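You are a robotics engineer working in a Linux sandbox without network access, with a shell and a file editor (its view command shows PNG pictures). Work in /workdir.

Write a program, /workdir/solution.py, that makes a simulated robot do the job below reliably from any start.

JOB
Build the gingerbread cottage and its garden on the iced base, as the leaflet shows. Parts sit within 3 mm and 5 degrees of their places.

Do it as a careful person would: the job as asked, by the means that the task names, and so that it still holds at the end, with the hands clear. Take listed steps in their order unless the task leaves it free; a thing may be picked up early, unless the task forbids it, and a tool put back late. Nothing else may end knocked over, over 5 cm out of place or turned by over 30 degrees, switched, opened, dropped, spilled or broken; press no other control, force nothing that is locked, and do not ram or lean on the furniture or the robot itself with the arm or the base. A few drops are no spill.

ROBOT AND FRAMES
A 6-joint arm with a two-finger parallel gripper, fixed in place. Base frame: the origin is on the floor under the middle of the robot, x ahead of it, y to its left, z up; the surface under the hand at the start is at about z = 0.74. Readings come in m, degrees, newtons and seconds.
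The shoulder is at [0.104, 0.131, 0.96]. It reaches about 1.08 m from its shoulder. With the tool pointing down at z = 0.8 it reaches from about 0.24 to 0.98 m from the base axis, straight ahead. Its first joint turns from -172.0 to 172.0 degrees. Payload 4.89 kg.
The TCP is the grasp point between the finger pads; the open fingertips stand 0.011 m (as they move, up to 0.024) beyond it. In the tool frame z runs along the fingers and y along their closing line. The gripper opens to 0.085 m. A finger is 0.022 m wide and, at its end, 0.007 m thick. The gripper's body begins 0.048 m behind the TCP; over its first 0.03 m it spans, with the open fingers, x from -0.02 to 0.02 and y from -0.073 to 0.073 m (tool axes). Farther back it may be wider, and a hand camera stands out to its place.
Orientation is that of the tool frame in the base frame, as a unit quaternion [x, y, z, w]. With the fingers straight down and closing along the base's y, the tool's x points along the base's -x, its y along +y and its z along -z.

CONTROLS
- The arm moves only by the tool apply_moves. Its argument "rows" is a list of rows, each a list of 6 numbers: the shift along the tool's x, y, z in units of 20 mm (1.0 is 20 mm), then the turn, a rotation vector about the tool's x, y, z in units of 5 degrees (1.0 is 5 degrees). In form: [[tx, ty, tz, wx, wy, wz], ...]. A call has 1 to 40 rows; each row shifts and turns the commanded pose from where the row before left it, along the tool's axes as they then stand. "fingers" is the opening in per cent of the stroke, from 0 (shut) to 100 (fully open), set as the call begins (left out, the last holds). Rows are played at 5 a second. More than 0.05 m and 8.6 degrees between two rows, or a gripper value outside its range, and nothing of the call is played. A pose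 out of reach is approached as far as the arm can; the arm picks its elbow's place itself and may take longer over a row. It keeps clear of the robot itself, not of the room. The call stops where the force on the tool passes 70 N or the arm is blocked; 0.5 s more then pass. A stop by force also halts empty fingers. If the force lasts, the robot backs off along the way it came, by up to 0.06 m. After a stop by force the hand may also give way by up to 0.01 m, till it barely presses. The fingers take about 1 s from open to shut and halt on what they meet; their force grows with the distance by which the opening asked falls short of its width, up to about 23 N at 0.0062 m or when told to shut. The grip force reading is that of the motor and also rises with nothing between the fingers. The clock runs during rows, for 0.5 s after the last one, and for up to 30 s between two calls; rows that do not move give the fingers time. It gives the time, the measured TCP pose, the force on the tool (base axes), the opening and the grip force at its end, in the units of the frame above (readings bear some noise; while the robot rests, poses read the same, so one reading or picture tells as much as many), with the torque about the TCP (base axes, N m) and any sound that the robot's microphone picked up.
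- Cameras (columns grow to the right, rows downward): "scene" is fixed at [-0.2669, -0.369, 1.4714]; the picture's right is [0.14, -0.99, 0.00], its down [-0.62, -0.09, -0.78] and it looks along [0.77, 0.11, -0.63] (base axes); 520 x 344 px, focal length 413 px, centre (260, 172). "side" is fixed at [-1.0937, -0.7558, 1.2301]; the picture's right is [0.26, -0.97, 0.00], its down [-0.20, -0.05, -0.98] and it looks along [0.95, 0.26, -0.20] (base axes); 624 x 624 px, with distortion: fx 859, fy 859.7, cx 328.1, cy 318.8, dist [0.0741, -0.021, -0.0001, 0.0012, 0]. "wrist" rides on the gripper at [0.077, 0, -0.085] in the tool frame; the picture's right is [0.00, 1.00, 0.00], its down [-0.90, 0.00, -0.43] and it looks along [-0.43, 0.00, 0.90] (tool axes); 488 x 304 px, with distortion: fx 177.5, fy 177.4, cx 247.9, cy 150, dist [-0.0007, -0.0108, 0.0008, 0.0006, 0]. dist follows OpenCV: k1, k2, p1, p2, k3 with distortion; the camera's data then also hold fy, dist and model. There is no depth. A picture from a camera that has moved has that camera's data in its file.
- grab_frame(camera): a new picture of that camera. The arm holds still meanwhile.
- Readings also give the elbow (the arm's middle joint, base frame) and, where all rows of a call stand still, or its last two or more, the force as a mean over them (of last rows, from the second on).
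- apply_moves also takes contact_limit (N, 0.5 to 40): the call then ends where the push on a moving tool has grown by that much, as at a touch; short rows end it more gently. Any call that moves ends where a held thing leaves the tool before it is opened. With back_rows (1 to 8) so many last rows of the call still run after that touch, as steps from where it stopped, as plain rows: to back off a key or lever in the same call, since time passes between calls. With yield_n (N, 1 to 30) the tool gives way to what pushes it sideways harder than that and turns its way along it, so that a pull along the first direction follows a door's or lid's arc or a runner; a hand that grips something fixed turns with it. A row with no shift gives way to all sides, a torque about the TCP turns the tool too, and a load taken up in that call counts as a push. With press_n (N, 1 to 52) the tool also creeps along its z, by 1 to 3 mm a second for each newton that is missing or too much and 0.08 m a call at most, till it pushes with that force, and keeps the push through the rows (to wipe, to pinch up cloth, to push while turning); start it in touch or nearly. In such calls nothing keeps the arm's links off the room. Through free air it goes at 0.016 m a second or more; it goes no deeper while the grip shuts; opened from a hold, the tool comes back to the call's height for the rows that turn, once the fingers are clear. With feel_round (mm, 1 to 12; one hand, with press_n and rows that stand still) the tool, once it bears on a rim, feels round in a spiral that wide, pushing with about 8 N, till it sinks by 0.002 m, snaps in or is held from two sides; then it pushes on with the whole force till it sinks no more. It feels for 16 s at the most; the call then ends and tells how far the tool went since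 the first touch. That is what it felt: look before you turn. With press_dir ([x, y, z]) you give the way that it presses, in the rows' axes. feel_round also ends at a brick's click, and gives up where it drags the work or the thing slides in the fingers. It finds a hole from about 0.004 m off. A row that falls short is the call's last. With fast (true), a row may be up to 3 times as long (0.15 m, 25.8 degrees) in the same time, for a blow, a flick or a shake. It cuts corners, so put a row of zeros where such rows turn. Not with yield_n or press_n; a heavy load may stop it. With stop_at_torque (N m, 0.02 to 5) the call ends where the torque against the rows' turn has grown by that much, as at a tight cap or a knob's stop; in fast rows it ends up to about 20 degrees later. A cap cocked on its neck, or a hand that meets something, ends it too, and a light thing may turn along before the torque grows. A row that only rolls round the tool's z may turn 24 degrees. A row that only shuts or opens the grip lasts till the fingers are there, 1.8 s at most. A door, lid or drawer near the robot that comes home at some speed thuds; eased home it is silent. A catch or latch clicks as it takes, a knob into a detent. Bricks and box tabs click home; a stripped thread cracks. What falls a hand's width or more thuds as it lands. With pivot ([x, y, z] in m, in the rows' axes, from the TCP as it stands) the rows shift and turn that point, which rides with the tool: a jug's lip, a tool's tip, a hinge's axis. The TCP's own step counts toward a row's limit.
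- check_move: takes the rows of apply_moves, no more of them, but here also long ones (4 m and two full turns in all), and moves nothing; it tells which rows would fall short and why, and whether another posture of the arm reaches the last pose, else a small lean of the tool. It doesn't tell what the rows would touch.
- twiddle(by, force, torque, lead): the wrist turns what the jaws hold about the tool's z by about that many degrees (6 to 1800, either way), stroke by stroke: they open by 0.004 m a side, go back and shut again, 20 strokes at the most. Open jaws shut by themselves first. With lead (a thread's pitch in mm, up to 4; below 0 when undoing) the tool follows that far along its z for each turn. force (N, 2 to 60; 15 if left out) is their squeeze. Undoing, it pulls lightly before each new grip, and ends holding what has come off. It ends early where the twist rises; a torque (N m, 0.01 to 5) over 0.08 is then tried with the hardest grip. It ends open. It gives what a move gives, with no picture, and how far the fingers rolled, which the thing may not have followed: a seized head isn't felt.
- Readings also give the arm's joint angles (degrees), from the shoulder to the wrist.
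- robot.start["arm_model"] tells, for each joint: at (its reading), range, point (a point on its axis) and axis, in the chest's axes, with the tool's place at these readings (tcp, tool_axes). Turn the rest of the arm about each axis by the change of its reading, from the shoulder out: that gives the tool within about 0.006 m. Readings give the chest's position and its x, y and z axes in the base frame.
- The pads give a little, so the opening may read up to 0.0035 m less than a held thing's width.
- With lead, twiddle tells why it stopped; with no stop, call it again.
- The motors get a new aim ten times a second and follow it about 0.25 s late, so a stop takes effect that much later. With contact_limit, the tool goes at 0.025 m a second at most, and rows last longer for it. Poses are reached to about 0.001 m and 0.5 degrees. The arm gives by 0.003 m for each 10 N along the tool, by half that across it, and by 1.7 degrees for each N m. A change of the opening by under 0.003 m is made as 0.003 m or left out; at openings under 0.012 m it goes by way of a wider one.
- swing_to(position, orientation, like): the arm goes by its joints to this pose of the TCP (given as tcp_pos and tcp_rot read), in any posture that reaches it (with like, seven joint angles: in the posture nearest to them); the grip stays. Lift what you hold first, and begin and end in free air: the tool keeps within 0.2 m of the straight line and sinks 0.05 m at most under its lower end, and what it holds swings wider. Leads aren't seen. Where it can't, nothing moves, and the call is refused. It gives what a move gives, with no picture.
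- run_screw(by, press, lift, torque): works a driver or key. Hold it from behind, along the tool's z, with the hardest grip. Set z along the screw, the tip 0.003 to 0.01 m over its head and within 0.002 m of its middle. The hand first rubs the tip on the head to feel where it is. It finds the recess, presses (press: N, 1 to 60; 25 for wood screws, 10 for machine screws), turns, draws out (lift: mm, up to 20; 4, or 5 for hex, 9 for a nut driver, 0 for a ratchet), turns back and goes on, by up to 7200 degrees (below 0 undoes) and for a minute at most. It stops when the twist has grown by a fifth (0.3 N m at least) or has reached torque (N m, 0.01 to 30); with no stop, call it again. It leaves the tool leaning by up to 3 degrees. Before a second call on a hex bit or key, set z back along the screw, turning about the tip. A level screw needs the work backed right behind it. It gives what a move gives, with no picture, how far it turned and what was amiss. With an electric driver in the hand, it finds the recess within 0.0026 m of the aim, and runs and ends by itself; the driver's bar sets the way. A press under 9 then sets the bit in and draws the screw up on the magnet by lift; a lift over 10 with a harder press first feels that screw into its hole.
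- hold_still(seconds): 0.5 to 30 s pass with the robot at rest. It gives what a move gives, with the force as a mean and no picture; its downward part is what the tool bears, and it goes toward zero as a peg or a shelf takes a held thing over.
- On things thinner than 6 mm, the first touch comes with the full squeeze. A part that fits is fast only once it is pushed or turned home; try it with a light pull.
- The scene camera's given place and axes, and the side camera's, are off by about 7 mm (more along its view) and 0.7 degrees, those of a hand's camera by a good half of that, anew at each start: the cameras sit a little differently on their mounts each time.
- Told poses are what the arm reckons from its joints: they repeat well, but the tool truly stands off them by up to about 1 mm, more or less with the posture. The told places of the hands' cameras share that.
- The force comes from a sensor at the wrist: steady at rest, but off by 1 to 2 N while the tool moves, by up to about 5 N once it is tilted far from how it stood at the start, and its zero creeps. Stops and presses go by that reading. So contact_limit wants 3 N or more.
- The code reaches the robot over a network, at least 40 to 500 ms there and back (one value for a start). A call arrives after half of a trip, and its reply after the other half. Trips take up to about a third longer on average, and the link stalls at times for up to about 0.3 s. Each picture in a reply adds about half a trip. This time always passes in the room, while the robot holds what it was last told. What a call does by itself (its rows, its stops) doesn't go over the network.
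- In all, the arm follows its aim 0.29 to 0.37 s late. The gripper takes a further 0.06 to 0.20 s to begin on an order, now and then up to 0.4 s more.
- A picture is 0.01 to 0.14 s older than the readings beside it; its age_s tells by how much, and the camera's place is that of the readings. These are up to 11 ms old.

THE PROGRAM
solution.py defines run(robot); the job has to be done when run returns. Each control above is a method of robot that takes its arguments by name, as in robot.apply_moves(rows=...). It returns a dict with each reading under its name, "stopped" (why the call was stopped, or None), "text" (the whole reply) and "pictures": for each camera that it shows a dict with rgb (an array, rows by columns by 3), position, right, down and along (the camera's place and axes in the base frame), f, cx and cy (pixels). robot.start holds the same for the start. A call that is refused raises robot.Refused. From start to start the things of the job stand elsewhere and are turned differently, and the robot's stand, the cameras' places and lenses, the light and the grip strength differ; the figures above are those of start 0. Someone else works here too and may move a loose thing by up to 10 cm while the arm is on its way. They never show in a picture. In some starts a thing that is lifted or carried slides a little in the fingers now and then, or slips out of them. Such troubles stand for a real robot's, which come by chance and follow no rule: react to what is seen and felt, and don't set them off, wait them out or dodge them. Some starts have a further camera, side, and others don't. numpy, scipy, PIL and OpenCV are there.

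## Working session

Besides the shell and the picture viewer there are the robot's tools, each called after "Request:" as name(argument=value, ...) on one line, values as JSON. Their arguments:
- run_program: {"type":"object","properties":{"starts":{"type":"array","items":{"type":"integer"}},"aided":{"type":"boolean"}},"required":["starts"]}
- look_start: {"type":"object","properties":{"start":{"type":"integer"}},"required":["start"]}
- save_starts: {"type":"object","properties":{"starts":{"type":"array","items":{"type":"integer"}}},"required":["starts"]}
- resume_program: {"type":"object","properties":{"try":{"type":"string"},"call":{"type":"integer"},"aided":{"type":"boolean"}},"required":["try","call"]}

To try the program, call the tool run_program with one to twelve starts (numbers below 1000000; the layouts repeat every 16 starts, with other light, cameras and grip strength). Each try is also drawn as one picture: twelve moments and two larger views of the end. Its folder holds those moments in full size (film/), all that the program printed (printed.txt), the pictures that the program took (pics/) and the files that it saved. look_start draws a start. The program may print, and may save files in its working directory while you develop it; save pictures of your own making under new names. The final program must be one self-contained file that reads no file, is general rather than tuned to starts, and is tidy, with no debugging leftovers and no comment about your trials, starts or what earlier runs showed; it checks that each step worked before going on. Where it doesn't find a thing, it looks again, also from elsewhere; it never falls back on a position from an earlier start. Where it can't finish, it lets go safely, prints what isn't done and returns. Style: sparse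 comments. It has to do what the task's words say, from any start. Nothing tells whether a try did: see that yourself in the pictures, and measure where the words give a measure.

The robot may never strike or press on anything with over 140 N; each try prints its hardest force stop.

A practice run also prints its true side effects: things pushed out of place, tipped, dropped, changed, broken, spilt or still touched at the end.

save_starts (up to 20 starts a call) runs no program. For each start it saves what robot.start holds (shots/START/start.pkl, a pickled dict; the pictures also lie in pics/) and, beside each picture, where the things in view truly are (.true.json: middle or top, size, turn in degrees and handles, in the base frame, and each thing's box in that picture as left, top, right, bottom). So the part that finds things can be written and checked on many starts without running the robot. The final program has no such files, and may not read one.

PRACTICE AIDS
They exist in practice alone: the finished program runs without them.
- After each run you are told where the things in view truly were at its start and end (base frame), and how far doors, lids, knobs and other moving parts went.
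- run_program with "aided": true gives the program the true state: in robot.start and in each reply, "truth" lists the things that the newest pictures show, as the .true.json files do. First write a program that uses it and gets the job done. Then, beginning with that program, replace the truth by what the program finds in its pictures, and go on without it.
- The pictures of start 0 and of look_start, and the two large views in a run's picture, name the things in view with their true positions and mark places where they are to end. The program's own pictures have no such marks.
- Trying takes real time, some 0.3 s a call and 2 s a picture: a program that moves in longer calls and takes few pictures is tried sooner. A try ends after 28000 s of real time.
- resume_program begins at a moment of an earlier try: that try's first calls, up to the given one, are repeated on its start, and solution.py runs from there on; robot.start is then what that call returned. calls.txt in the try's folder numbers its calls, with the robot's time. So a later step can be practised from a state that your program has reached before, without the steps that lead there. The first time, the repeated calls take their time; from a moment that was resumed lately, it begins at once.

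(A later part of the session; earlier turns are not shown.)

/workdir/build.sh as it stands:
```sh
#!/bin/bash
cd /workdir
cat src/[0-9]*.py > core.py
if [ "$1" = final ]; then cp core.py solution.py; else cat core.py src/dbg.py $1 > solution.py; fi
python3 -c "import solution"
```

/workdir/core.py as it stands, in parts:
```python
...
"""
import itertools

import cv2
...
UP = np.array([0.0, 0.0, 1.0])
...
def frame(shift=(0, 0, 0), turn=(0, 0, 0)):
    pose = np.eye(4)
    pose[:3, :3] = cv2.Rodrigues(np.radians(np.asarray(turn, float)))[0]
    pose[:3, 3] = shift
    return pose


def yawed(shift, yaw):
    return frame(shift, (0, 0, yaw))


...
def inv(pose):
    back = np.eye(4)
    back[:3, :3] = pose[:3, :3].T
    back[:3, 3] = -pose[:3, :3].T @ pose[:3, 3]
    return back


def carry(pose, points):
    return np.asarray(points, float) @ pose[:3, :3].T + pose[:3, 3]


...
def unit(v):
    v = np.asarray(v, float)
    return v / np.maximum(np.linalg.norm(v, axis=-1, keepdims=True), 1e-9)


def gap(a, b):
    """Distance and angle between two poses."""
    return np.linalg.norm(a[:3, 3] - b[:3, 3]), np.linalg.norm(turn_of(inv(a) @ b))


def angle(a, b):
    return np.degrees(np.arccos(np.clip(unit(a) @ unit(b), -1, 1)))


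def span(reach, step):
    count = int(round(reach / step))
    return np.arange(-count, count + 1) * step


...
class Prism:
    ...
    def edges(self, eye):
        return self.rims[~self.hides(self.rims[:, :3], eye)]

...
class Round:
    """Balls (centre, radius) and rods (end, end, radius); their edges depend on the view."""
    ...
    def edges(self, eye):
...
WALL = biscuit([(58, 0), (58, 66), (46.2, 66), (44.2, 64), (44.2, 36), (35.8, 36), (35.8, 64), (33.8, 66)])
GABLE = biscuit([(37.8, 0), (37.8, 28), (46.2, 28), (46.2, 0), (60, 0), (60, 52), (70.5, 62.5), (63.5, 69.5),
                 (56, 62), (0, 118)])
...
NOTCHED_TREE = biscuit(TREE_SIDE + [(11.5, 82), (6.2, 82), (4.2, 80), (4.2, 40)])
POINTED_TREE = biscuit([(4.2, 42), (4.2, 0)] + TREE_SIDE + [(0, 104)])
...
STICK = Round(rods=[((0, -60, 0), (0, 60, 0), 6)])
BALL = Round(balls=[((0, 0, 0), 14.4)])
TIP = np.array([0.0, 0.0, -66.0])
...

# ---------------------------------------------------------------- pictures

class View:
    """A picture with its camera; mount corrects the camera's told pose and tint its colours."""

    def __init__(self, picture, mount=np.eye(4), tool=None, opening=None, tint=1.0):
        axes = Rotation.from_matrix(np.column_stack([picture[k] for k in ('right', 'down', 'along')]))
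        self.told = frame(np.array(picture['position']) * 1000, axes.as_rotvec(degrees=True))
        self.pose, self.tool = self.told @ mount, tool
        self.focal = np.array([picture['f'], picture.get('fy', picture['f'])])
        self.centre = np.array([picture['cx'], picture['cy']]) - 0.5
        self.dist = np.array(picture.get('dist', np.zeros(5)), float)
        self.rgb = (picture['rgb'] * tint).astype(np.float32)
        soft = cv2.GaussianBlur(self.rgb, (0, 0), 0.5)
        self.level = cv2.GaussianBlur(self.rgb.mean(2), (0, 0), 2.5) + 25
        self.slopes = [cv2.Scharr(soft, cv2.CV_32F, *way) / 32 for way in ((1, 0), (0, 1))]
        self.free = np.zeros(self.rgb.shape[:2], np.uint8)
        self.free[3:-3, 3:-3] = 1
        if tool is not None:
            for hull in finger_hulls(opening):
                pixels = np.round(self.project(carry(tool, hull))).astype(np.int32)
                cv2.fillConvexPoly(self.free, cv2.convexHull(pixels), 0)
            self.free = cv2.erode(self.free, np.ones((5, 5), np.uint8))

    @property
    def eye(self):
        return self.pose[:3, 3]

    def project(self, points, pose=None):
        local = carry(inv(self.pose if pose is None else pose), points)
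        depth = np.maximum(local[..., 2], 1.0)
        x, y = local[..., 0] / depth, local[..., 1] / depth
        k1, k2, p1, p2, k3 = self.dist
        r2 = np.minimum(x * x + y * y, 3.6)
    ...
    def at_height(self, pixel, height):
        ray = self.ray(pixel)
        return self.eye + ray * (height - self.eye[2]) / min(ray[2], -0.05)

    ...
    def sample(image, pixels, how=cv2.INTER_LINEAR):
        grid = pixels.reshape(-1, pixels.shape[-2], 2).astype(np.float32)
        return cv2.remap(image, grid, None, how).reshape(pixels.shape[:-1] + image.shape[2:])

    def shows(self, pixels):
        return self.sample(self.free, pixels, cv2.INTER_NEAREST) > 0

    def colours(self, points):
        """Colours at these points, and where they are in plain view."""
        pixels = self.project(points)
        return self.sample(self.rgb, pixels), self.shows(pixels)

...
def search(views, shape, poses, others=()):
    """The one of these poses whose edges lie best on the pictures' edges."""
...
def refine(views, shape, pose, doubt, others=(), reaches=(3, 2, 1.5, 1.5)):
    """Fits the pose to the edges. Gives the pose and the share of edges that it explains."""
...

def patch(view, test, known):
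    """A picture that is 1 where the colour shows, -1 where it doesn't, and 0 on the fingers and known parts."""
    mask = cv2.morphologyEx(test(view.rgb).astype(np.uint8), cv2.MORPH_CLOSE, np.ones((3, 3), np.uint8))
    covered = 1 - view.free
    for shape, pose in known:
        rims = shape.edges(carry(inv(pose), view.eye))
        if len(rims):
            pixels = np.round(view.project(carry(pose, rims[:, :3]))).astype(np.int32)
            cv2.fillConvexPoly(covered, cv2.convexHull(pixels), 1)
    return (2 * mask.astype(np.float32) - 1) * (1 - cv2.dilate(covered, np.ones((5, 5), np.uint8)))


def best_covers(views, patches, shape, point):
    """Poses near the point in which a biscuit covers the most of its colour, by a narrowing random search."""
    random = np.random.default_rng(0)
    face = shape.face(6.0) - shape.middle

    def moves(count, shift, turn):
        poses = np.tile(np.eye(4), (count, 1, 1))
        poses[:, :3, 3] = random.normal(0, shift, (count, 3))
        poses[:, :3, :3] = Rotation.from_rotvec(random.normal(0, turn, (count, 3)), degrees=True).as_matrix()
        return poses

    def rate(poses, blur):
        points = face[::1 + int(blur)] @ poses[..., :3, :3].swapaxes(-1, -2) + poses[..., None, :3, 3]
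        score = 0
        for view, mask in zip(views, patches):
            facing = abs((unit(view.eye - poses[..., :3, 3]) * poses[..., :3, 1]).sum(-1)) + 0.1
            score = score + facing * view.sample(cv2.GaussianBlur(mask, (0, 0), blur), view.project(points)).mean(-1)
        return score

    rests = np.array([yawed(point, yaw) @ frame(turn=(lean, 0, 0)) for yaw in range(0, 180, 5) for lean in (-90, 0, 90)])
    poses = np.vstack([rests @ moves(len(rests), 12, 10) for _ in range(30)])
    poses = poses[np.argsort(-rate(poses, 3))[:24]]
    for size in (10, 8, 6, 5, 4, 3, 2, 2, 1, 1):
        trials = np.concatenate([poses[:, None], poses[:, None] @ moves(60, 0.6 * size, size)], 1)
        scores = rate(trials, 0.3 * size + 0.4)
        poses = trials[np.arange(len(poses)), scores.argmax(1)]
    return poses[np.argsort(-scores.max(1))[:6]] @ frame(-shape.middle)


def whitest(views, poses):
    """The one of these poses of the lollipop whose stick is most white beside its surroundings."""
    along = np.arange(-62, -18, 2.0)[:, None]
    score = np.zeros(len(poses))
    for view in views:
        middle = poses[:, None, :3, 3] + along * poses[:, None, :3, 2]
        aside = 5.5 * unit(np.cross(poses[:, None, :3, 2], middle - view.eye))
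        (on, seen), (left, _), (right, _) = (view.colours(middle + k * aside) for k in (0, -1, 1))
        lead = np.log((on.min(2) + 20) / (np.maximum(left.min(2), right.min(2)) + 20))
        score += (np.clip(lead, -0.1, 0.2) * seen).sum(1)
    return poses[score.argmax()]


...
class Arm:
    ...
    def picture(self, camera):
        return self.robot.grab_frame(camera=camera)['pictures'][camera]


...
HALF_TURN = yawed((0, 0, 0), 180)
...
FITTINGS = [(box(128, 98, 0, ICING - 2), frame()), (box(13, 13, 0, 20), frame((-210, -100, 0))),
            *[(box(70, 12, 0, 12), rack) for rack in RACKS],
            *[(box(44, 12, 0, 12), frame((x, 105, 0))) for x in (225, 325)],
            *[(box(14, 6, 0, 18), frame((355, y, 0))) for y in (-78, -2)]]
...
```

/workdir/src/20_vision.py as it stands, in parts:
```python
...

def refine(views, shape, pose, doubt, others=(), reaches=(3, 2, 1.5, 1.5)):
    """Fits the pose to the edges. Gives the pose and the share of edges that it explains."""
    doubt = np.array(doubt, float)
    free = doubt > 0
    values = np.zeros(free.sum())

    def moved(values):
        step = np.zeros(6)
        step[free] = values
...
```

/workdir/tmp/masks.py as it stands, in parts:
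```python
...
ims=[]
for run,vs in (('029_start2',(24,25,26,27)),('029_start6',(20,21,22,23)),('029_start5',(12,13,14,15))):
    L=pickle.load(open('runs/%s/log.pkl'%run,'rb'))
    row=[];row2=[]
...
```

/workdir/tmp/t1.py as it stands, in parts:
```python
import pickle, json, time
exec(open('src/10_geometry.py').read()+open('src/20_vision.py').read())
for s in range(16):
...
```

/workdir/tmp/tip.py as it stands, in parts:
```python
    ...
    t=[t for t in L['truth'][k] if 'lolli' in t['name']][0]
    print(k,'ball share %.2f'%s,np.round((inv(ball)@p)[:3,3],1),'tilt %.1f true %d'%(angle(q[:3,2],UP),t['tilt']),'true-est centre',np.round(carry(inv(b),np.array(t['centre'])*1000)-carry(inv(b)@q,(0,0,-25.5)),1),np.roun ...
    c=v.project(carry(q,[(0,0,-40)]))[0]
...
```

View /workdir/tmp/a.png

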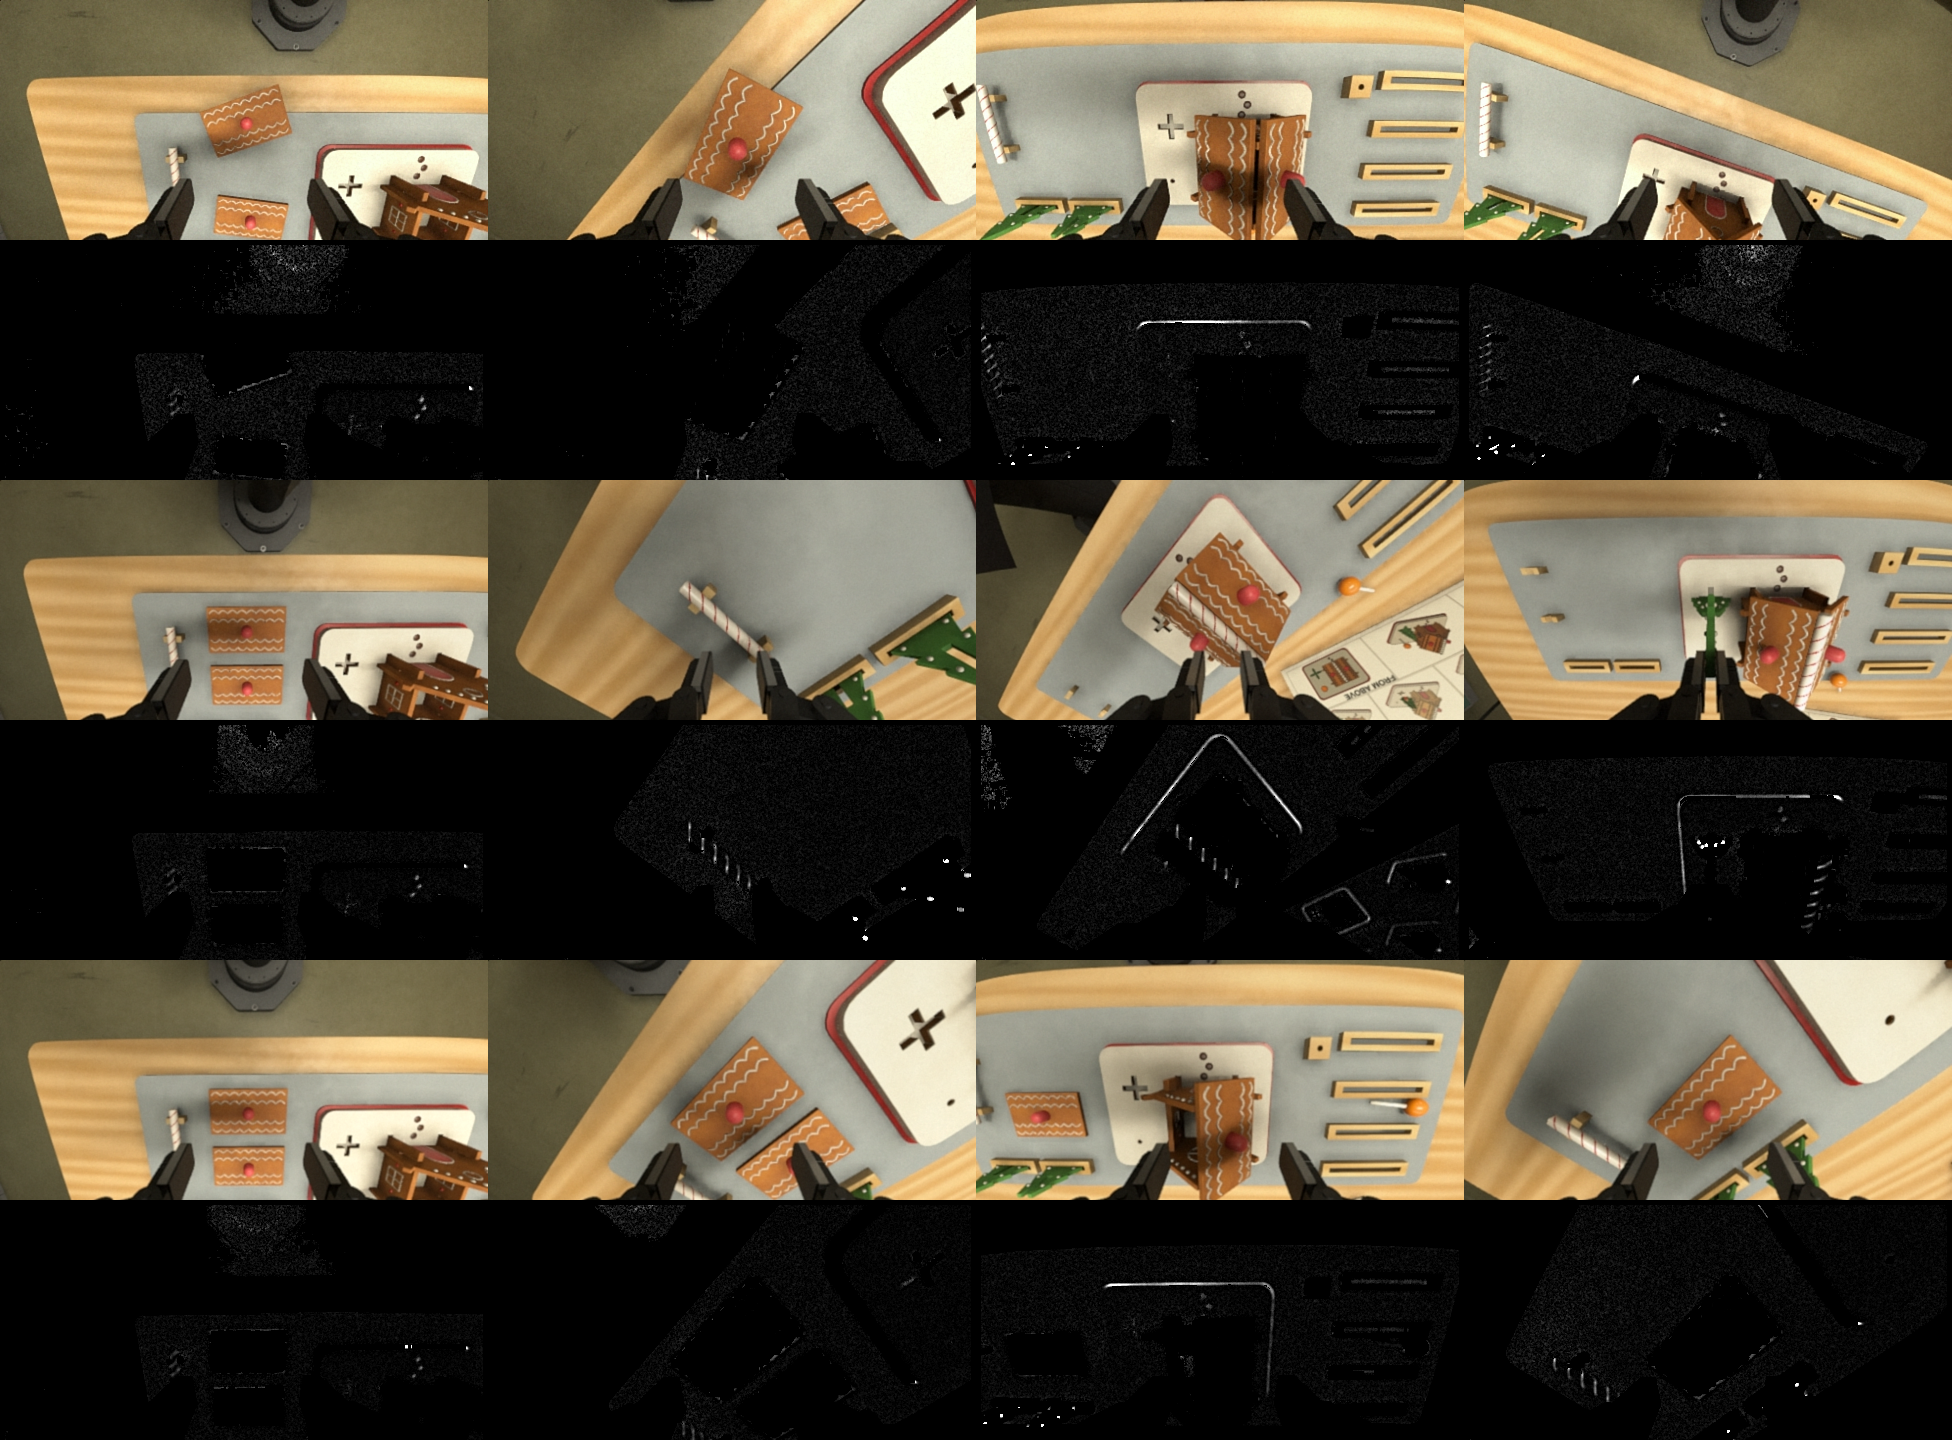

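```bash
cd /workdir && cat > tmp/pipe1.py <<'EOF'
import sys; sys.path.insert(0,'/workdir')
from core import *
import core, pickle, glob, copy
from collections import defaultdict
def plain(view, k):
    v = copy.copy(view)
    rgb = cv2.morphologyEx(view.rgb, cv2.MORPH_OPEN, cv2.getStructuringElement(cv2.MORPH_ELLIPSE, (k, k))) if k else view.rgb
    soft = cv2.GaussianBlur(rgb, (0, 0), 0.5)
    v.slopes = [cv2.Scharr(soft, cv2.CV_32F, *way) / 32 for way in ((1, 0), (0, 1))]
    return v
res=defaultdict(list)
for run in ['runs/020_start7']+sorted(glob.glob('runs/029*')):
    L=pickle.load(open(run+'/log.pkl','rb'))
    for i,(vs,name,p0,p1,share,pts,b) in enumerate(L['fits']):
        if name not in ('WALL','GABLE','ROOF','NOTCHED_TREE','POINTED_TREE') or share<0.55 or L['held'][vs[-1]] or len(vs)>2: continue
        shape=getattr(core,name); mid=np.array([0,0,13.]) if name=='ROOF' else shape.middle
        tr=L['truth'][vs[-1]]
        if not tr: continue
        t=min(tr,key=lambda t:np.linalg.norm(np.array(t['centre'])*1000-carry(p1,mid)))
        c=np.array(t['centre'])*1000
        if np.linalg.norm(c-carry(p1,mid))>8: continue
        for k in (0,3,5,7):
            views=[plain(View(*L['views'][n]),k) for n in vs]
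            pose,sh=refine(views,shape,p0,(3,3,3,4,3,3),[(s,b@p) for s,p in FITTINGS])
            res[name,len(vs),k].append([sh,*(carry(inv(pose),c)-mid),angle(pose[:3,2],UP)-t['tilt']])
for key in sorted(res):
    a=np.array(res[key]); print(key,len(a),'share %.2f'%a[:,0].mean(),'mean',a[:,1:].mean(0).round(1),'rms',np.sqrt((a[:,1:]**2).mean(0)).round(1))
EOF
python3 tmp/pipe1.py
```

```text
('GABLE', 1, 0) 21 share 0.70 mean [ 0.7 -0.9  0.8  0.4] rms [0.9 1.4 1.  0.6]
('GABLE', 1, 3) 21 share 0.68 mean [ 0.7 -0.9  0.9  0.4] rms [0.9 1.4 1.1 0.6]
('GABLE', 1, 5) 21 share 0.67 mean [ 0.7 -0.9  1.   0.4] rms [1.  1.4 1.2 0.5]
('GABLE', 1, 7) 21 share 0.64 mean [ 0.7 -1.   1.   0.4] rms [1.  1.4 1.2 0.5]
('GABLE', 2, 0) 13 share 0.74 mean [ 0.5 -0.6  0.4  0.1] rms [0.8 1.4 1.1 0.7]
('GABLE', 2, 3) 13 share 0.73 mean [ 0.5 -0.6  0.4  0.1] rms [0.9 1.4 1.2 0.7]
('GABLE', 2, 5) 13 share 0.72 mean [ 0.6 -0.6  0.5  0.1] rms [0.9 1.4 1.1 0.6]
('GABLE', 2, 7) 13 share 0.70 mean [ 0.7 -0.6  0.5  0.1] rms [1.  1.5 1.1 0.5]
('NOTCHED_TREE', 1, 0) 1 share 0.65 mean [ 3.5 -1.8  4.1  1.2] rms [3.5 1.8 4.1 1.2]
('NOTCHED_TREE', 1, 3) 1 share 0.64 mean [ 3.4 -1.7  4.   1.1] rms [3.4 1.7 4.  1.1]
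('NOTCHED_TREE', 1, 5) 1 share 0.63 mean [ 3.3 -1.8  3.5  0.9] rms [3.3 1.8 3.5 0.9]
('NOTCHED_TREE', 1, 7) 1 share 0.62 mean [ 3.  -1.7  2.8  0.8] rms [3.  1.7 2.8 0.8]
('NOTCHED_TREE', 2, 0) 2 share 0.64 mean [ 1.2 -0.7  1.8  0.8] rms [1.2 0.8 1.8 0.8]
('NOTCHED_TREE', 2, 3) 2 share 0.60 mean [ 1.4 -0.9  1.6  0.7] rms [1.4 0.9 1.6 0.8]
('NOTCHED_TREE', 2, 5) 2 share 0.59 mean [ 1.3 -0.8  2.   0.9] rms [1.3 0.9 2.  0.9]
('NOTCHED_TREE', 2, 7) 2 share 0.56 mean [ 1.2 -0.8  2.1  0.9] rms [1.2 0.8 2.1 1. ]
('POINTED_TREE', 1, 0) 2 share 0.61 mean [1.2 0.2 1.  0.4] rms [1.4 1.1 1.2 0.4]
('POINTED_TREE', 1, 3) 2 share 0.61 mean [1.1 0.3 0.8 0.4] rms [1.3 0.9 1.1 0.5]
('POINTED_TREE', 1, 5) 2 share 0.60 mean [1.3 0.3 1.3 0.3] rms [1.5 1.2 1.4 0.3]
('POINTED_TREE', 1, 7) 2 share 0.61 mean [1.1 0.2 0.9 0.5] rms [1.3 1.  1.1 0.5]
('POINTED_TREE', 2, 0) 1 share 0.67 mean [ 0.6 -0.9  1.5  0.4] rms [0.6 0.9 1.5 0.4]
('POINTED_TREE', 2, 3) 1 share 0.64 mean [ 0.6 -0.9  1.5  0.4] rms [0.6 0.9 1.5 0.4]
('POINTED_TREE', 2, 5) 1 share 0.64 mean [ 0.8 -1.   1.3  0.4] rms [0.8 1.  1.3 0.4]
('POINTED_TREE', 2, 7) 1 share 0.67 mean [ 1.3 -1.1  1.5  0.9] rms [1.3 1.1 1.5 0.9]
('ROOF', 1, 0) 12 share 0.84 mean [ 0.2 -0.1  0.4 -0. ] rms [1.  0.8 1.3 1.5]
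('ROOF', 1, 3) 12 share 0.85 mean [ 0.2 -0.1  0.3 -0.2] rms [1.  0.8 1.1 1.5]
('ROOF', 1, 5) 12 share 0.85 mean [ 0.2 -0.1  0.2 -0.4] rms [1.  0.8 0.8 1.7]
('ROOF', 1, 7) 12 share 0.84 mean [ 0.2 -0.1  0.1 -0.4] rms [1.  0.8 0.8 1.7]
('ROOF', 2, 0) 7 share 0.93 mean [ 0.1  0.2 -0.4  1.4] rms [0.7 0.3 0.5 1.6]
('ROOF', 2, 3) 7 share 0.94 mean [ 0.1  0.2 -0.4  1.4] rms [0.7 0.3 0.5 1.6]
('ROOF', 2, 5) 7 share 0.94 mean [ 0.1  0.2 -0.3  1.3] rms [0.7 0.3 0.4 1.5]
('ROOF', 2, 7) 7 share 0.94 mean [ 0.1  0.2 -0.3  1.3] rms [0.7 0.3 0.4 1.5]
('WALL', 1, 0) 28 share 0.77 mean [ 1.1 -0.3  1.1  0.4] rms [1.4 1.2 1.7 0.7]
('WALL', 1, 3) 28 share 0.75 mean [ 1.1 -0.2  1.   0.4] rms [1.4 1.2 1.7 0.7]
('WALL', 1, 5) 28 share 0.69 mean [ 1.  -0.4  0.7  0.4] rms [1.4 1.1 1.3 0.8]
('WALL', 1, 7) 28 share 0.66 mean [ 1.  -0.4  0.5  0.5] rms [1.3 1.1 1.2 0.8]
('WALL', 2, 0) 16 share 0.81 mean [ 0.6 -0.7 -0.   0.7] rms [0.9 1.2 1.3 0.7]
('WALL', 2, 3) 16 share 0.79 mean [ 0.6 -0.7  0.1  0.7] rms [0.9 1.1 1.4 0.7]
('WALL', 2, 5) 16 share 0.77 mean [ 0.7 -0.6  0.1  0.7] rms [0.9 1.1 1.4 0.8]
('WALL', 2, 7) 16 share 0.75 mean [ 0.7 -0.6  0.2  0.8] rms [0.9 1.2 1.5 0.9]
```

```bash
cd /workdir && cp -r src tmp/src_029 && python3 - <<'EOF'
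import re
p='src/20_vision.py'; s=open(p).read()
s=s.replace('''        self.rgb = (picture['rgb'] * tint).astype(np.float32)
        soft = cv2.GaussianBlur(self.rgb, (0, 0), 0.5)
        self.level = cv2.GaussianBlur(self.rgb.mean(2), (0, 0), 2.5) + 25
        self.slopes = [cv2.Scharr(soft, cv2.CV_32F, *way) / 32 for way in ((1, 0), (0, 1))]
        self.free''','''        self.take((picture['rgb'] * tint).astype(np.float32))
        self.free''')
s=s.replace('''    @property
    def eye(self):''','''    def take(self, rgb):
        self.rgb, soft = rgb, cv2.GaussianBlur(rgb, (0, 0), 0.5)
        self.level = cv2.GaussianBlur(rgb.mean(2), (0, 0), 2.5) + 25
        self.slopes = [cv2.Scharr(soft, cv2.CV_32F, *way) / 32 for way in ((1, 0), (0, 1))]

    def unpiped(self):
        """This view without its thin white lines."""
        view = copy.copy(self)
        view.take(cv2.morphologyEx(self.rgb, cv2.MORPH_OPEN, DISC))
        return view

    @property
    def eye(self):''')
s=s.replace('''# ---------------------------------------------------------------- pictures

''','''# ---------------------------------------------------------------- pictures

DISC = cv2.getStructuringElement(cv2.MORPH_ELLIPSE, (5, 5))


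''')
a=s.index('def patch('); b=s.index('def whitest(')
s=s[:a]+'''def patch(view, test, known):
    """A picture that is 1 where the colour shows, -1 where it doesn't, and 0 on the fingers and known parts."""
    covered = 1 - view.free
    for shape, pose in known:
        rims = shape.edges(carry(inv(pose), view.eye))
        if len(rims):
            pixels = np.round(view.project(carry(pose, rims[:, :3]))).astype(np.int32)
            cv2.fillConvexPoly(covered, cv2.convexHull(pixels), 1)
    covered = cv2.dilate(covered, DISC)
    mask = cv2.morphologyEx(cv2.medianBlur(test(view.rgb).astype(np.uint8), 3), cv2.MORPH_CLOSE, DISC) * (1 - covered)
    cv2.drawContours(mask, cv2.findContours(mask, cv2.RETR_EXTERNAL, cv2.CHAIN_APPROX_NONE)[0], -1, 1, -1)
    return (2 * mask.astype(np.float32) - 1) * (1 - covered)


def best_covers(views, patches, shape, point):
    """Poses near the point in which a biscuit covers the most of its colour, by a narrowing random search."""
    random = np.random.default_rng(0)

    def moves(count, shift, turn):
        poses = np.tile(np.eye(4), (count, 1, 1))
        poses[:, :3, 3] = random.normal(0, shift, (count, 3))
        poses[:, :3, :3] = Rotation.from_rotvec(random.normal(0, turn, (count, 3)), degrees=True).as_matrix()
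        return poses

    def rate(poses, size):
        face = shape.face(np.sqrt(np.prod((shape.high - shape.low)[::2])) / (8 if size > 3 else 16)) - shape.middle
        face[:, 1] = 0.7 * shape.half * (-1) ** np.arange(len(face))
        points = face @ poses[..., :3, :3].swapaxes(-1, -2) + poses[..., None, :3, 3]
        score = 0
        for view, mask in zip(views, patches):
            facing = abs((unit(view.eye - poses[..., :3, 3]) * poses[..., :3, 1]).sum(-1)) + 0.2
            score = score + facing * view.sample(cv2.GaussianBlur(mask, (0, 0), 0.3 * size + 0.4), view.project(points)).mean(-1)
        return score

    rests = np.array([yawed(point, yaw) @ frame(turn=(lean, 0, 0)) for yaw in range(0, 360, 10) for lean in (0, 45, 90)])
    poses = np.vstack([rests @ moves(len(rests), 10, 10) for _ in range(30)])
    scores = rate(poses, 10)
    for size, count in zip(np.geomspace(10, 0.6, 24), np.geomspace(60, 5, 24).astype(int)):
        poses = poses[np.argsort(-scores)[:count]]
        trials = np.concatenate([poses[:, None], poses[:, None] @ moves(40, 0.5 * size, size)], 1)
        rates = rate(trials, size)
        poses, scores = trials[np.arange(count), rates.argmax(1)], rates.max(1)
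    return poses[np.argsort(-scores)[:3]] @ frame(-shape.middle)


'''+s[b:]
open(p,'w').write(s)
p='src/10_geometry.py'; s=open(p).read()
s=s.replace('import itertools\n','import copy\nimport itertools\n')
open(p,'w').write(s)
EOF
./build.sh; cat > tmp/cov1.py <<'EOF'
import sys; sys.path.insert(0,'/workdir')
from core import *
import pickle, time
for run,vs,shape,known,pt in (('029_start2',(25,26,27),GABLE,'',(-238,-11,45)),('029_start6',(21,22,23),GABLE,'d',(-224,130,20)),('029_start5',(13,14,15),WALL,'dwl',(-92,50,30))):
    L=pickle.load(open('runs/%s/log.pkl'%run,'rb')); b=L['fits'][-1][6]
    views=[View(*L['views'][n]) for n in vs]
    kn=[(s,b@frame((-300,y,0))) for c,s,y in (('d',GABLE,40),('w',GABLE,110),('l',WALL,-100)) if c in known]
    if shape is GABLE: kn+=[(WALL,b@yawed((x,5,8),90)) for x in (-72,12)]
    patches=[patch(v,is_brown,kn) for v in views]
    t=time.time(); ps=best_covers(views,patches,shape,carry(b,pt)); print('t %.1f'%(time.time()-t))
    upturn = frame(shape.middle, (0, 180, 0)) @ frame(-shape.middle)
    for p in ps:
        for way in (np.eye(4),upturn):
            q,sh=refine(views,shape,p@way,(3,3,3,4,3,3),[(s,b@p_) for s,p_ in FITTINGS]+kn,(4,3,2,1.5,1.5))
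            print('  %.2f'%sh,carry(inv(b)@q,shape.middle).round(1),'tilt %.1f'%angle(q[:3,2],UP),'moved %.1f %.1f'%gap(p@way,q))
# synthetic
rng=np.random.default_rng(1)
def paint(view,shape,pose):
    m=np.zeros(view.free.shape,np.uint8); o=shape.outline
    P=[np.round(view.project(carry(pose,np.column_stack([o[:,0],np.full(len(o),y),o[:,1]])))*8).astype(np.int32) for y in (-3.5,3.5)]
    for q in P: cv2.fillPoly(m,[q],1,shift=3)
    for i in range(len(o)): cv2.fillConvexPoly(m,np.array([P[0][i-1],P[0][i],P[1][i],P[1][i-1]]),1,shift=3)
    m=cv2.morphologyEx(m,cv2.MORPH_CLOSE,DISC)
    return (2*m.astype(np.float32)-1)*view.free
for name,shape in (('wall',WALL),('gable',GABLE),('notched',NOTCHED_TREE),('pointed',POINTED_TREE)):
    out=[]
    for k in range(12):
        c=carry(b,(-92,40,25))+rng.normal(0,8,3)
        pose=yawed(c,rng.uniform(0,360))@frame(turn=(rng.choice([0,90,90,rng.uniform(0,110)]),0,0))@frame(turn=rng.normal(0,4,3))@frame(-shape.middle)
        ps=best_covers(views,[paint(v,shape,pose) for v in views],shape,c+rng.normal(0,10,3))
        upturn = frame(shape.middle, (0, 180, 0)) @ frame(-shape.middle)
        e=min((gap(p@w@h@frame(shape.middle),pose@frame(shape.middle))[::-1] for p in ps for w in (np.eye(4),upturn) for h in (np.eye(4),HALF_TURN)))
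        out.append('%.0f/%.0f'%e[::-1])
    print(name,' '.join(out))
EOF
python3 tmp/cov1.py
```

```text
t 0.4
  0.46 [-239.    -9.1   57.3] tilt 1.5 moved 1.9 0.9
  0.25 [-238.4   -7.6   55.3] tilt 177.7 moved 1.0 0.7
  0.47 [-239.1   -9.5   56.7] tilt 1.3 moved 1.9 1.0
  0.25 [-239.5   -7.1   55.5] tilt 178.2 moved 0.3 0.4
  0.69 [-239.6  -10.8   58.9] tilt 0.2 moved 1.6 1.6
  0.23 [-238.5   -8.5   56.5] tilt 177.6 moved 1.2 1.4
t 0.4
  0.81 [-225.1  141.7    9.8] tilt 106.6 moved 4.6 0.8
  0.10 [-224.3  141.7    4.8] tilt 74.9 moved 2.0 2.2
  0.81 [-225.1  141.7    9.8] tilt 106.6 moved 5.2 0.9
  0.10 [-224.2  142.7    4.6] tilt 74.3 moved 0.6 3.1
  0.81 [-225.1  141.7    9.8] tilt 106.6 moved 4.6 0.8
  0.10 [-224.3  141.7    5.7] tilt 74.4 moved 1.9 2.0
t 0.5
  0.84 [-89.9  52.3  21.2] tilt 91.0 moved 3.5 2.9
  0.59 [-89.8  52.3  21.1] tilt 88.8 moved 6.0 2.8
  0.84 [-89.9  52.3  21.2] tilt 91.1 moved 3.2 2.9
  0.59 [-89.9  52.3  21.1] tilt 88.8 moved 5.7 2.8
  0.84 [-89.9  52.3  21.2] tilt 91.1 moved 2.3 3.4
  0.59 [-89.9  52.3  21.1] tilt 88.8 moved 5.5 3.3
wall 1/2 1/2 2/2 1/2 4/2 4/4 0/2 1/2 5/5 1/3 2/2 4/5
gable 3/4 4/9 3/6 3/6 11/9 4/5 1/1 3/7 7/9 5/4 1/2 4/8
notched 1/3 1/3 4/10 4/7 2/8 3/5 1/9 1/7 3/6 1/2 1/10 1/11
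pointed 2/5 1/14 2/2 1/11 0/12 1/14 2/8 1/2 1/11 1/7 1/10 1/4
```

```bash
cd /workdir && python3 - <<'EOF'
p='src/20_vision.py'; s=open(p).read()
a=s.index('def best_covers('); b=s.index('def whitest(')
s=s[:a]+'''def climb(rate, poses, sizes, counts):
    """A narrowing random search from the best of these poses. Gives those that are left, the best first."""
    scores = rate(poses)
    for size, count in zip(np.geomspace(*sizes, 20), np.geomspace(*counts, 20).astype(int)):
        poses = poses[np.argsort(-scores)[:count], None]
        trials = np.concatenate([poses, poses @ jitter(60, 0.5 * size, size)], 1)
        rates = rate(trials)
        poses, scores = trials[np.arange(count), rates.argmax(1)], rates.max(1)
    return poses[np.argsort(-scores)]


def best_covers(views, patches, shape, point):
    """Poses near the point in which a biscuit covers the most of its colour and has the same outline."""
    face = shape.face(np.sqrt(np.prod((shape.high - shape.low)[::2])) / 10) - shape.middle
    rims = shape.rims[shape.rims[:, 1] == shape.half]
    rims = rims[::len(rims) // 50] - (*shape.middle, 0, 0, 0)
    soft = [cv2.GaussianBlur(mask, (0, 0), 2) for mask in patches]
    apart = [sum(cv2.distanceTransform(np.uint8(mask == side), cv2.DIST_L2, 5) for side in (-1, 1)) for mask in patches]

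    def cover(poses):
        points = face @ poses[..., :3, :3].swapaxes(-1, -2) + poses[..., None, :3, 3]
        return sum((abs((unit(view.eye - poses[..., :3, 3]) * poses[..., :3, 1]).sum(-1)) + 0.2)
                   * view.sample(mask, view.project(points)).mean(-1) for view, mask in zip(views, soft))

    def outline(poses):
        score = 4 * cover(poses)
        for view, distances in zip(views, apart):
            sight = (view.eye - poses[..., None, :3, 3]) @ poses[..., :3, :3] - rims[:, :3]
            points = np.broadcast_to(rims[:, :3], sight.shape).copy()
            points[..., 1] *= np.sign(sight[..., 1] * (sight[..., 2] * rims[:, 3] - sight[..., 0] * rims[:, 5]))
            pixels = view.project(points @ poses[..., :3, :3].swapaxes(-1, -2) + poses[..., None, :3, 3])
            score = score - np.minimum(view.sample(distances, pixels), 5).mean(-1)
        return score

    rests = np.array([yawed(point, yaw) @ frame(turn=(lean, 0, 0)) for yaw in range(0, 360, 10) for lean in (0, 45, 90)])
    poses = climb(cover, np.vstack([rests @ jitter(len(rests), 10, 10) for _ in range(30)]), (10, 3), (80, 20))
    poses = np.vstack([poses, poses @ frame(turn=(0, 180, 0))])
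    return climb(outline, poses, (5, 0.5), (40, 4))[:3] @ frame(-shape.middle)


'''+s[b:]
s=s.replace('''def refine(views''','''def jitter(count, shift, turn):
    moves = np.tile(np.eye(4), (count, 1, 1))
    moves[:, :3, 3] = RANDOM.normal(0, shift, (count, 3))
    moves[:, :3, :3] = Rotation.from_rotvec(RANDOM.normal(0, turn, (count, 3)), degrees=True).as_matrix()
    return moves


def refine(views''')
s=s.replace("DISC = cv2","RANDOM = np.random.default_rng(0)\nDISC = cv2")
open(p,'w').write(s)
EOF
./build.sh; python3 tmp/cov1.py
```

```text
t 1.2
  0.69 [-239.5  -10.9   59. ] tilt 0.3 moved 2.0 0.9
  0.26 [-240.9  -11.1   59. ] tilt 179.2 moved 1.3 1.4
  0.70 [-239.5  -10.9   59. ] tilt 0.4 moved 1.6 1.1
  0.26 [-240.9  -11.7   59. ] tilt 179.1 moved 0.9 1.9
  0.70 [-239.5  -10.9   59. ] tilt 0.4 moved 1.9 1.0
  0.24 [-241.   -11.1   59.2] tilt 178.8 moved 1.0 1.6
t 0.9
  0.81 [-225.1  141.7    9.8] tilt 106.6 moved 1.4 0.8
  0.10 [-226.1  142.     8.8] tilt 72.0 moved 1.3 0.9
  0.81 [-225.1  141.7    9.8] tilt 106.6 moved 1.5 0.6
  0.11 [-226.2  142.     8.8] tilt 72.1 moved 1.2 1.1
  0.81 [-225.1  141.7    9.8] tilt 106.6 moved 1.6 0.6
  0.11 [-226.2  141.9    8.9] tilt 72.2 moved 1.0 1.1
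t 1.1
  0.84 [-89.9  52.3  21.2] tilt 91.0 moved 1.3 1.2
  0.58 [-89.9  52.3  21.1] tilt 88.9 moved 1.7 1.1
  0.85 [-89.9  52.3  21.2] tilt 91.0 moved 1.7 1.6
  0.59 [-89.9  52.3  21.1] tilt 88.9 moved 1.7 1.5
  0.84 [-89.9  52.3  21.2] tilt 91.0 moved 1.9 1.3
  0.59 [-89.9  52.3  21.1] tilt 88.9 moved 1.8 1.2
wall 1/2 1/1 1/4 2/0 1/3 1/2 1/4 1/1 1/2 1/1 1/2 1/0
gable 0/2 1/1 1/1 1/1 1/2 1/1 1/0 1/1 1/1 1/0 1/1 1/2
notched 2/1 3/2 0/2 0/2 1/5 1/3 1/4 0/7 2/3 2/2 0/6 1/3
pointed 0/1 1/6 2/1 1/5 1/4 1/4 0/2 0/1 1/2 1/3 1/3 1/1
```

```bash
cd /workdir && cat > tmp/st2.py <<'EOF'
import sys; sys.path.insert(0,'/workdir')
from core import *
import pickle
for run,vs,pl in (('020_start7',(26,27,38,39),(355,-40,20)),('020_start7',(41,49,85),(-30,5,142.5)),('029_start1',(26,38,39),(355,-40,20)),('029_start4',(26,34),(355,-40,20))):
    L=pickle.load(open('runs/%s/log.pkl'%run,'rb')); b=L['fits'][-1][6]
    for n in vs:
        v=View(*L['views'][n]); ys=np.arange(-57,57.1,1.0)
        c,seen=v.colours(carry(b,np.array(pl)+ys[:,None]*(0,1,0)))
        if seen.sum()<50: continue
        out=[]
        for f in (np.log((c[:,0]+20)/(c[:,1]+20)), np.log((c[:,0]+c[:,2]+40)/(2*c[:,1]+40)), -np.log(c[:,1]+20)):
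            g=(f-np.median(f[seen]))*seen
            Ps=np.arange(10,24,0.1); amp=[abs((g*np.exp(2j*np.pi*ys/P)).sum())/seen.sum() for P in Ps]
            out.append('P %.1f amp %.3f peak %.2f'%(Ps[np.argmax(amp)],max(amp),g.max()))
        print(run,n,seen.sum(),'dist %.0f'%np.linalg.norm(v.eye-carry(b,pl)),out, np.median(c[seen],0).round())
EOF
python3 tmp/st2.py
```

```text
020_start7 27 86 dist 252 ['P 15.2 amp 0.020 peak 0.11', 'P 15.1 amp 0.011 peak 0.06', 'P 15.6 amp 0.034 peak 0.47'] [220. 203. 176.]
020_start7 38 85 dist 171 ['P 15.3 amp 0.031 peak 0.19', 'P 15.3 amp 0.017 peak 0.10', 'P 15.3 amp 0.061 peak 0.58'] [213. 198. 172.]
020_start7 39 115 dist 157 ['P 15.3 amp 0.032 peak 0.30', 'P 15.3 amp 0.018 peak 0.14', 'P 15.5 amp 0.057 peak 1.13'] [191. 175. 150.]
020_start7 41 82 dist 171 ['P 15.3 amp 0.033 peak 0.20', 'P 15.3 amp 0.018 peak 0.11', 'P 15.2 amp 0.060 peak 0.41'] [215. 198. 171.]
020_start7 49 92 dist 221 ['P 14.9 amp 0.035 peak 0.22', 'P 14.9 amp 0.019 peak 0.11', 'P 14.8 amp 0.054 peak 0.46'] [236. 222. 197.]
029_start1 38 115 dist 443 ['P 14.8 amp 0.032 peak 0.25', 'P 14.8 amp 0.016 peak 0.12', 'P 14.8 amp 0.054 peak 0.53'] [242. 227. 200.]
029_start1 39 115 dist 448 ['P 14.9 amp 0.031 peak 0.25', 'P 14.8 amp 0.014 peak 0.12', 'P 14.8 amp 0.052 peak 0.49'] [252. 247. 224.]
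029_start4 34 72 dist 230 ['P 15.0 amp 0.038 peak 0.31', 'P 15.0 amp 0.021 peak 0.17', 'P 14.9 amp 0.072 peak 0.74'] [190. 174. 149.]
```

```bash
cd /workdir && python3 - <<'EOF'
p='src/20_vision.py'; s=open(p).read()
a=s.index('def whitest(')
s=s[:a]+'''def stripiest(views, points):
    """The pose near these points where red stripes on white repeat as on the candy stick, and how clearly."""
    along = span(56, 2.0)
    wave = np.exp(2j * np.pi * along / STRIPE_PITCH)
    reds = [cv2.GaussianBlur(np.log((view.rgb[..., 0] + 20) / (view.rgb[..., 1] + 20)), (0, 0), 0.8) for view in views]

    def rate(poses):
        axes = poses[..., None, :3, 3] + along[:, None] * poses[..., None, :3, 1]
        score = 0
        for view, red in zip(views, reds):
            pixels = view.project(axes)
            values = view.sample(red, pixels)
            usual = np.median(values, -1, keepdims=True)
            swing = np.clip(values - usual, -0.2, 0.2) * view.shows(pixels)
            score = score + abs(swing @ wave) / len(along) / (swing.std(-1) + 0.02) * (abs(usual[..., 0] - 0.08) < 0.1)
        return score / len(views)

    poses = np.tile(np.eye(4), (len(points), 1, 1))
    poses[:, :3, 3] = points
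    poses[:, :3, :3] = Rotation.from_euler('xz', RANDOM.normal(0, (15, 360), (len(points), 2)), degrees=True).as_matrix()
    best = climb(rate, poses, (8, 1), (100, 2))[:1]
    return best[0], rate(best)[0]


'''+s[a:]
open(p,'w').write(s)
p='src/10_geometry.py'; s=open(p).read()
s=s.replace("BALL = Round(","STRIPE_PITCH = 15.0\nBALL = Round(")
open(p,'w').write(s)
EOF
./build.sh; cat > tmp/st3.py <<'EOF'
import sys; sys.path.insert(0,'/workdir')
from core import *
import pickle,time
for run,vs,pl in (('020_start7',(26,27,38,39,32,33,4,5,10),(355,-40,20)),('020_start7',(41,49,85,60,61),(-30,5,142.5)),('029_start1',(26,32,38,39,40,41,42,43,44,45,46,47),(355,-40,20)),('029_start4',(26,33,34),(355,-40,20)),('029_start2',(24,),(355,-40,20))):
    L=pickle.load(open('runs/%s/log.pkl'%run,'rb')); b=L['fits'][-1][6]
    for n in vs:
        v=View(*L['views'][n]); ys=np.arange(-57,57.1,1.0)
        c,seen=v.colours(carry(b,np.array(pl)+ys[:,None]*(0,1,0)))
        mid=carry(inv(b),v.at_height((244,110),b[2,3]))
        pts=RANDOM.uniform((mid[0]-300,-200,0),(mid[0]+300,210,60),(30000,3)); pts[::5,2]+=90
        t=time.time(); pose,sc=stripiest([v],carry(b,pts))
        print(run,n,'seen',seen.sum(),'score %.2f'%sc,'px err %.0f'%np.linalg.norm(v.project(pose[:3,3])-v.project(carry(b,pl))),(inv(b)@pose)[:3,3].round(),'t %.1f'%(time.time()-t))
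EOF
python3 tmp/st3.py
```

```text
020_start7 26 seen 38 score 0.30 px err 258 [  15. -108.   76.] t 0.5
020_start7 27 seen 86 score 0.36 px err 13 [377.  -8.   4.] t 0.3
020_start7 38 seen 85 score 0.40 px err 6 [361. -42.  12.] t 0.3
020_start7 39 seen 115 score 0.44 px err 2 [356. -39.  16.] t 0.3
020_start7 32 seen 115 score 0.42 px err 2 [360. -42.  14.] t 0.3
020_start7 33 seen 68 score 0.37 px err 13 [364. -53.   9.] t 0.3
020_start7 4 seen 0 score 0.37 px err 535 [-57. -23. 157.] t 0.4
020_start7 5 seen 0 score 0.35 px err 383 [-25. -57.  34.] t 0.3
020_start7 10 seen 0 score 0.42 px err 6796 [-248.  -50.  147.] t 0.3
020_start7 41 seen 82 score 0.39 px err 5 [-33.   3. 137.] t 0.3
020_start7 49 seen 92 score 0.46 px err 7 [-28.  -7. 149.] t 0.3
020_start7 85 seen 0 score 0.32 px err 134 [  99. -108.  145.] t 0.4
020_start7 60 seen 0 score 0.31 px err 244 [172.   2. 142.] t 0.4
020_start7 61 seen 0 score 0.29 px err 129 [26. 81. 68.] t 0.3
029_start1 26 seen 43 score 0.31 px err 247 [  54. -113.   96.] t 0.4
029_start1 32 seen 115 score 0.44 px err 3 [354. -44.  20.] t 0.3
029_start1 38 seen 115 score 0.34 px err 33 [315. -85.  50.] t 0.4
029_start1 39 seen 115 score 0.41 px err 3 [316. -61.  51.] t 0.4
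029_start1 40 seen 0 score 0.32 px err 93 [186.  65. 150.] t 0.5
029_start1 41 seen 0 score 0.38 px err 271 [  5. 150. 135.] t 0.3
029_start1 42 seen 65 score 0.43 px err 433 [-49.  84.  21.] t 0.3
029_start1 43 seen 0 score 0.37 px err 333 [242.  51.  92.] t 0.3
029_start1 44 seen 115 score 0.42 px err 2 [359. -39.  20.] t 0.3
029_start1 45 seen 78 score 0.41 px err 5 [359. -47.  16.] t 0.3
029_start1 46 seen 0 score 0.36 px err 424 [265. 127.  28.] t 0.4
029_start1 47 seen 0 score 0.39 px err 359 [-114.  172.  121.] t 0.4
029_start4 26 seen 42 score 0.29 px err 248 [  61. -129.  104.] t 0.4
029_start4 33 seen 0 score 0.34 px err 223 [22. 86. 25.] t 0.3
029_start4 34 seen 72 score 0.37 px err 11 [363. -52.  10.] t 0.3
029_start2 24 seen 0 score 0.34 px err 274 [-170.  -56.  135.] t 0.4
```

```bash
cd /workdir && python3 - <<'EOF'
p='src/20_vision.py'; s=open(p).read()
a=s.index('def stripiest('); b=s.index('def whitest(')
s=s[:a]+'''def red_lines(view):
    """A picture that is 1 on thin red lines on a white ground."""
    rgb = cv2.GaussianBlur(view.rgb, (0, 0), 0.6) + 20
    ground = cv2.morphologyEx(rgb, cv2.MORPH_CLOSE, DISC)
    red, green, blue = np.moveaxis(np.log(rgb / ground), -1, 0)
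    white = (ground[..., 0] < 1.2 * ground[..., 1]) & (ground[..., 2] > 0.78 * ground[..., 1])
    white &= ground[..., 1] > 0.6 * np.median(ground[..., 1][white & (view.free > 0)])
    return np.clip((red - green + 2 * np.minimum(blue - green, 0) - 0.02) / 0.04, 0, 1) * white * view.free


def stripiest(views, points):
    """The pose near these points where stripes repeat as on the candy stick, and how clearly they do."""
    along = span(58, 1.5)
    wave = np.exp(2j * np.pi * along / STRIPE_PITCH) / len(along)
    lines = [cv2.GaussianBlur(red_lines(view), (0, 0), 1) for view in views]

    def rate(poses):
        axes = poses[..., None, :3, 3] + along[:, None] * poses[..., None, :3, 1]
        return sum(abs(view.sample(image, view.project(axes)) @ wave) for view, image in zip(views, lines)) / len(views)

    poses = np.tile(np.eye(4), (len(points), 1, 1))
    poses[:, :3, 3] = points
    poses[:, :3, :3] = Rotation.from_euler('xz', RANDOM.normal(0, (15, 360), (len(points), 2)), degrees=True).as_matrix()
    best = climb(rate, poses, (8, 1), (100, 2))[:1]
    return best[0], rate(best)[0]


'''+s[b:]
open(p,'w').write(s)
EOF
./build.sh; sed -i "s/score %.2f/score %.3f/" tmp/st3.py; python3 tmp/st3.py
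```

```text
020_start7 26 seen 38 score 0.066 px err 84 [222. -60.  24.] t 0.8
020_start7 27 seen 86 score 0.066 px err 15 [372.  -8.  10.] t 0.6
020_start7 38 seen 85 score 0.099 px err 3 [353. -39.  27.] t 0.5
020_start7 39 seen 115 score 0.099 px err 1 [354. -38.  18.] t 0.5
020_start7 32 seen 115 score 0.052 px err 270 [ 54. -63. 106.] t 0.5
020_start7 33 seen 68 score 0.078 px err 18 [358. -57.  23.] t 0.5
020_start7 4 seen 0 score 0.027 px err 64 [255. -27.  19.] t 0.6
020_start7 5 seen 0 score 0.092 px err 162 [257.  55.   1.] t 0.4
020_start7 10 seen 0 score 0.053 px err 6963 [-181.  196.   43.] t 0.4
020_start7 41 seen 82 score 0.108 px err 34 [-29. -27. 140.] t 0.4
020_start7 49 seen 92 score 0.107 px err 15 [-33. -12. 141.] t 0.5
020_start7 85 seen 0 score 0.035 px err 121 [-40. -78.  31.] t 0.4
020_start7 60 seen 0 score 0.030 px err 242 [127.  97.  13.] t 0.3
020_start7 61 seen 0 score 0.049 px err 259 [-34. 212.   4.] t 0.4
029_start1 26 seen 43 score 0.042 px err 133 [ 167. -127.   12.] t 0.4
029_start1 32 seen 115 score 0.079 px err 13 [351. -58.  32.] t 0.4
029_start1 38 seen 115 score 0.077 px err 36 [300. -88.  61.] t 0.6
029_start1 39 seen 115 score 0.068 px err 4 [316. -61.  55.] t 0.4
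029_start1 40 seen 0 score 0.040 px err 207 [102.  85.  55.] t 0.4
029_start1 41 seen 0 score 0.069 px err 337 [-131.   49.   22.] t 0.4
029_start1 42 seen 65 score 0.071 px err 17 [349. -55.  27.] t 0.4
029_start1 43 seen 0 score 0.033 px err 485 [133. 106.  -2.] t 0.5
029_start1 44 seen 115 score 0.058 px err 2 [360. -40.   8.] t 0.4
029_start1 45 seen 78 score 0.073 px err 6 [346. -32.  28.] t 0.4
029_start1 46 seen 0 score 0.029 px err 507 [149. 115.  -1.] t 0.4
029_start1 47 seen 0 score 0.050 px err 519 [-357.   89.  105.] t 0.4
029_start4 26 seen 42 score 0.052 px err 47 [277. -69.  44.] t 0.4
029_start4 33 seen 0 score 0.060 px err 279 [-71. -88. 125.] t 0.5
029_start4 34 seen 72 score 0.085 px err 34 [350. -71.  28.] t 0.4
029_start2 24 seen 0 score 0.054 px err 130 [  53. -100.   38.] t 0.5
```

```bash
cd /workdir && cat > tmp/st4.py <<'EOF'
import sys; sys.path.insert(0,'/workdir')
from core import *
import pickle
rows=[]
for run,vs in (('029_start1',(26,41,38,44)),('020_start7',(26,5,32,49)),('029_start4',(26,27,33,34))):
    L=pickle.load(open('runs/%s/log.pkl'%run,'rb'))
    row=[];row2=[]
    for n in vs:
        v=View(*L['views'][n]); im=v.rgb[:,:,::-1].clip(0,255).astype('u1')
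        m=red_lines(v)
        row.append(im[:220]); row2.append(np.dstack([(m*255).clip(0,255)]*3).astype('u1')[:220])
    rows+= [np.hstack(row),np.hstack(row2)]
cv2.imwrite('tmp/a.png',np.vstack(rows))
EOF
python3 tmp/st4.py
```

```text
(no output)
```

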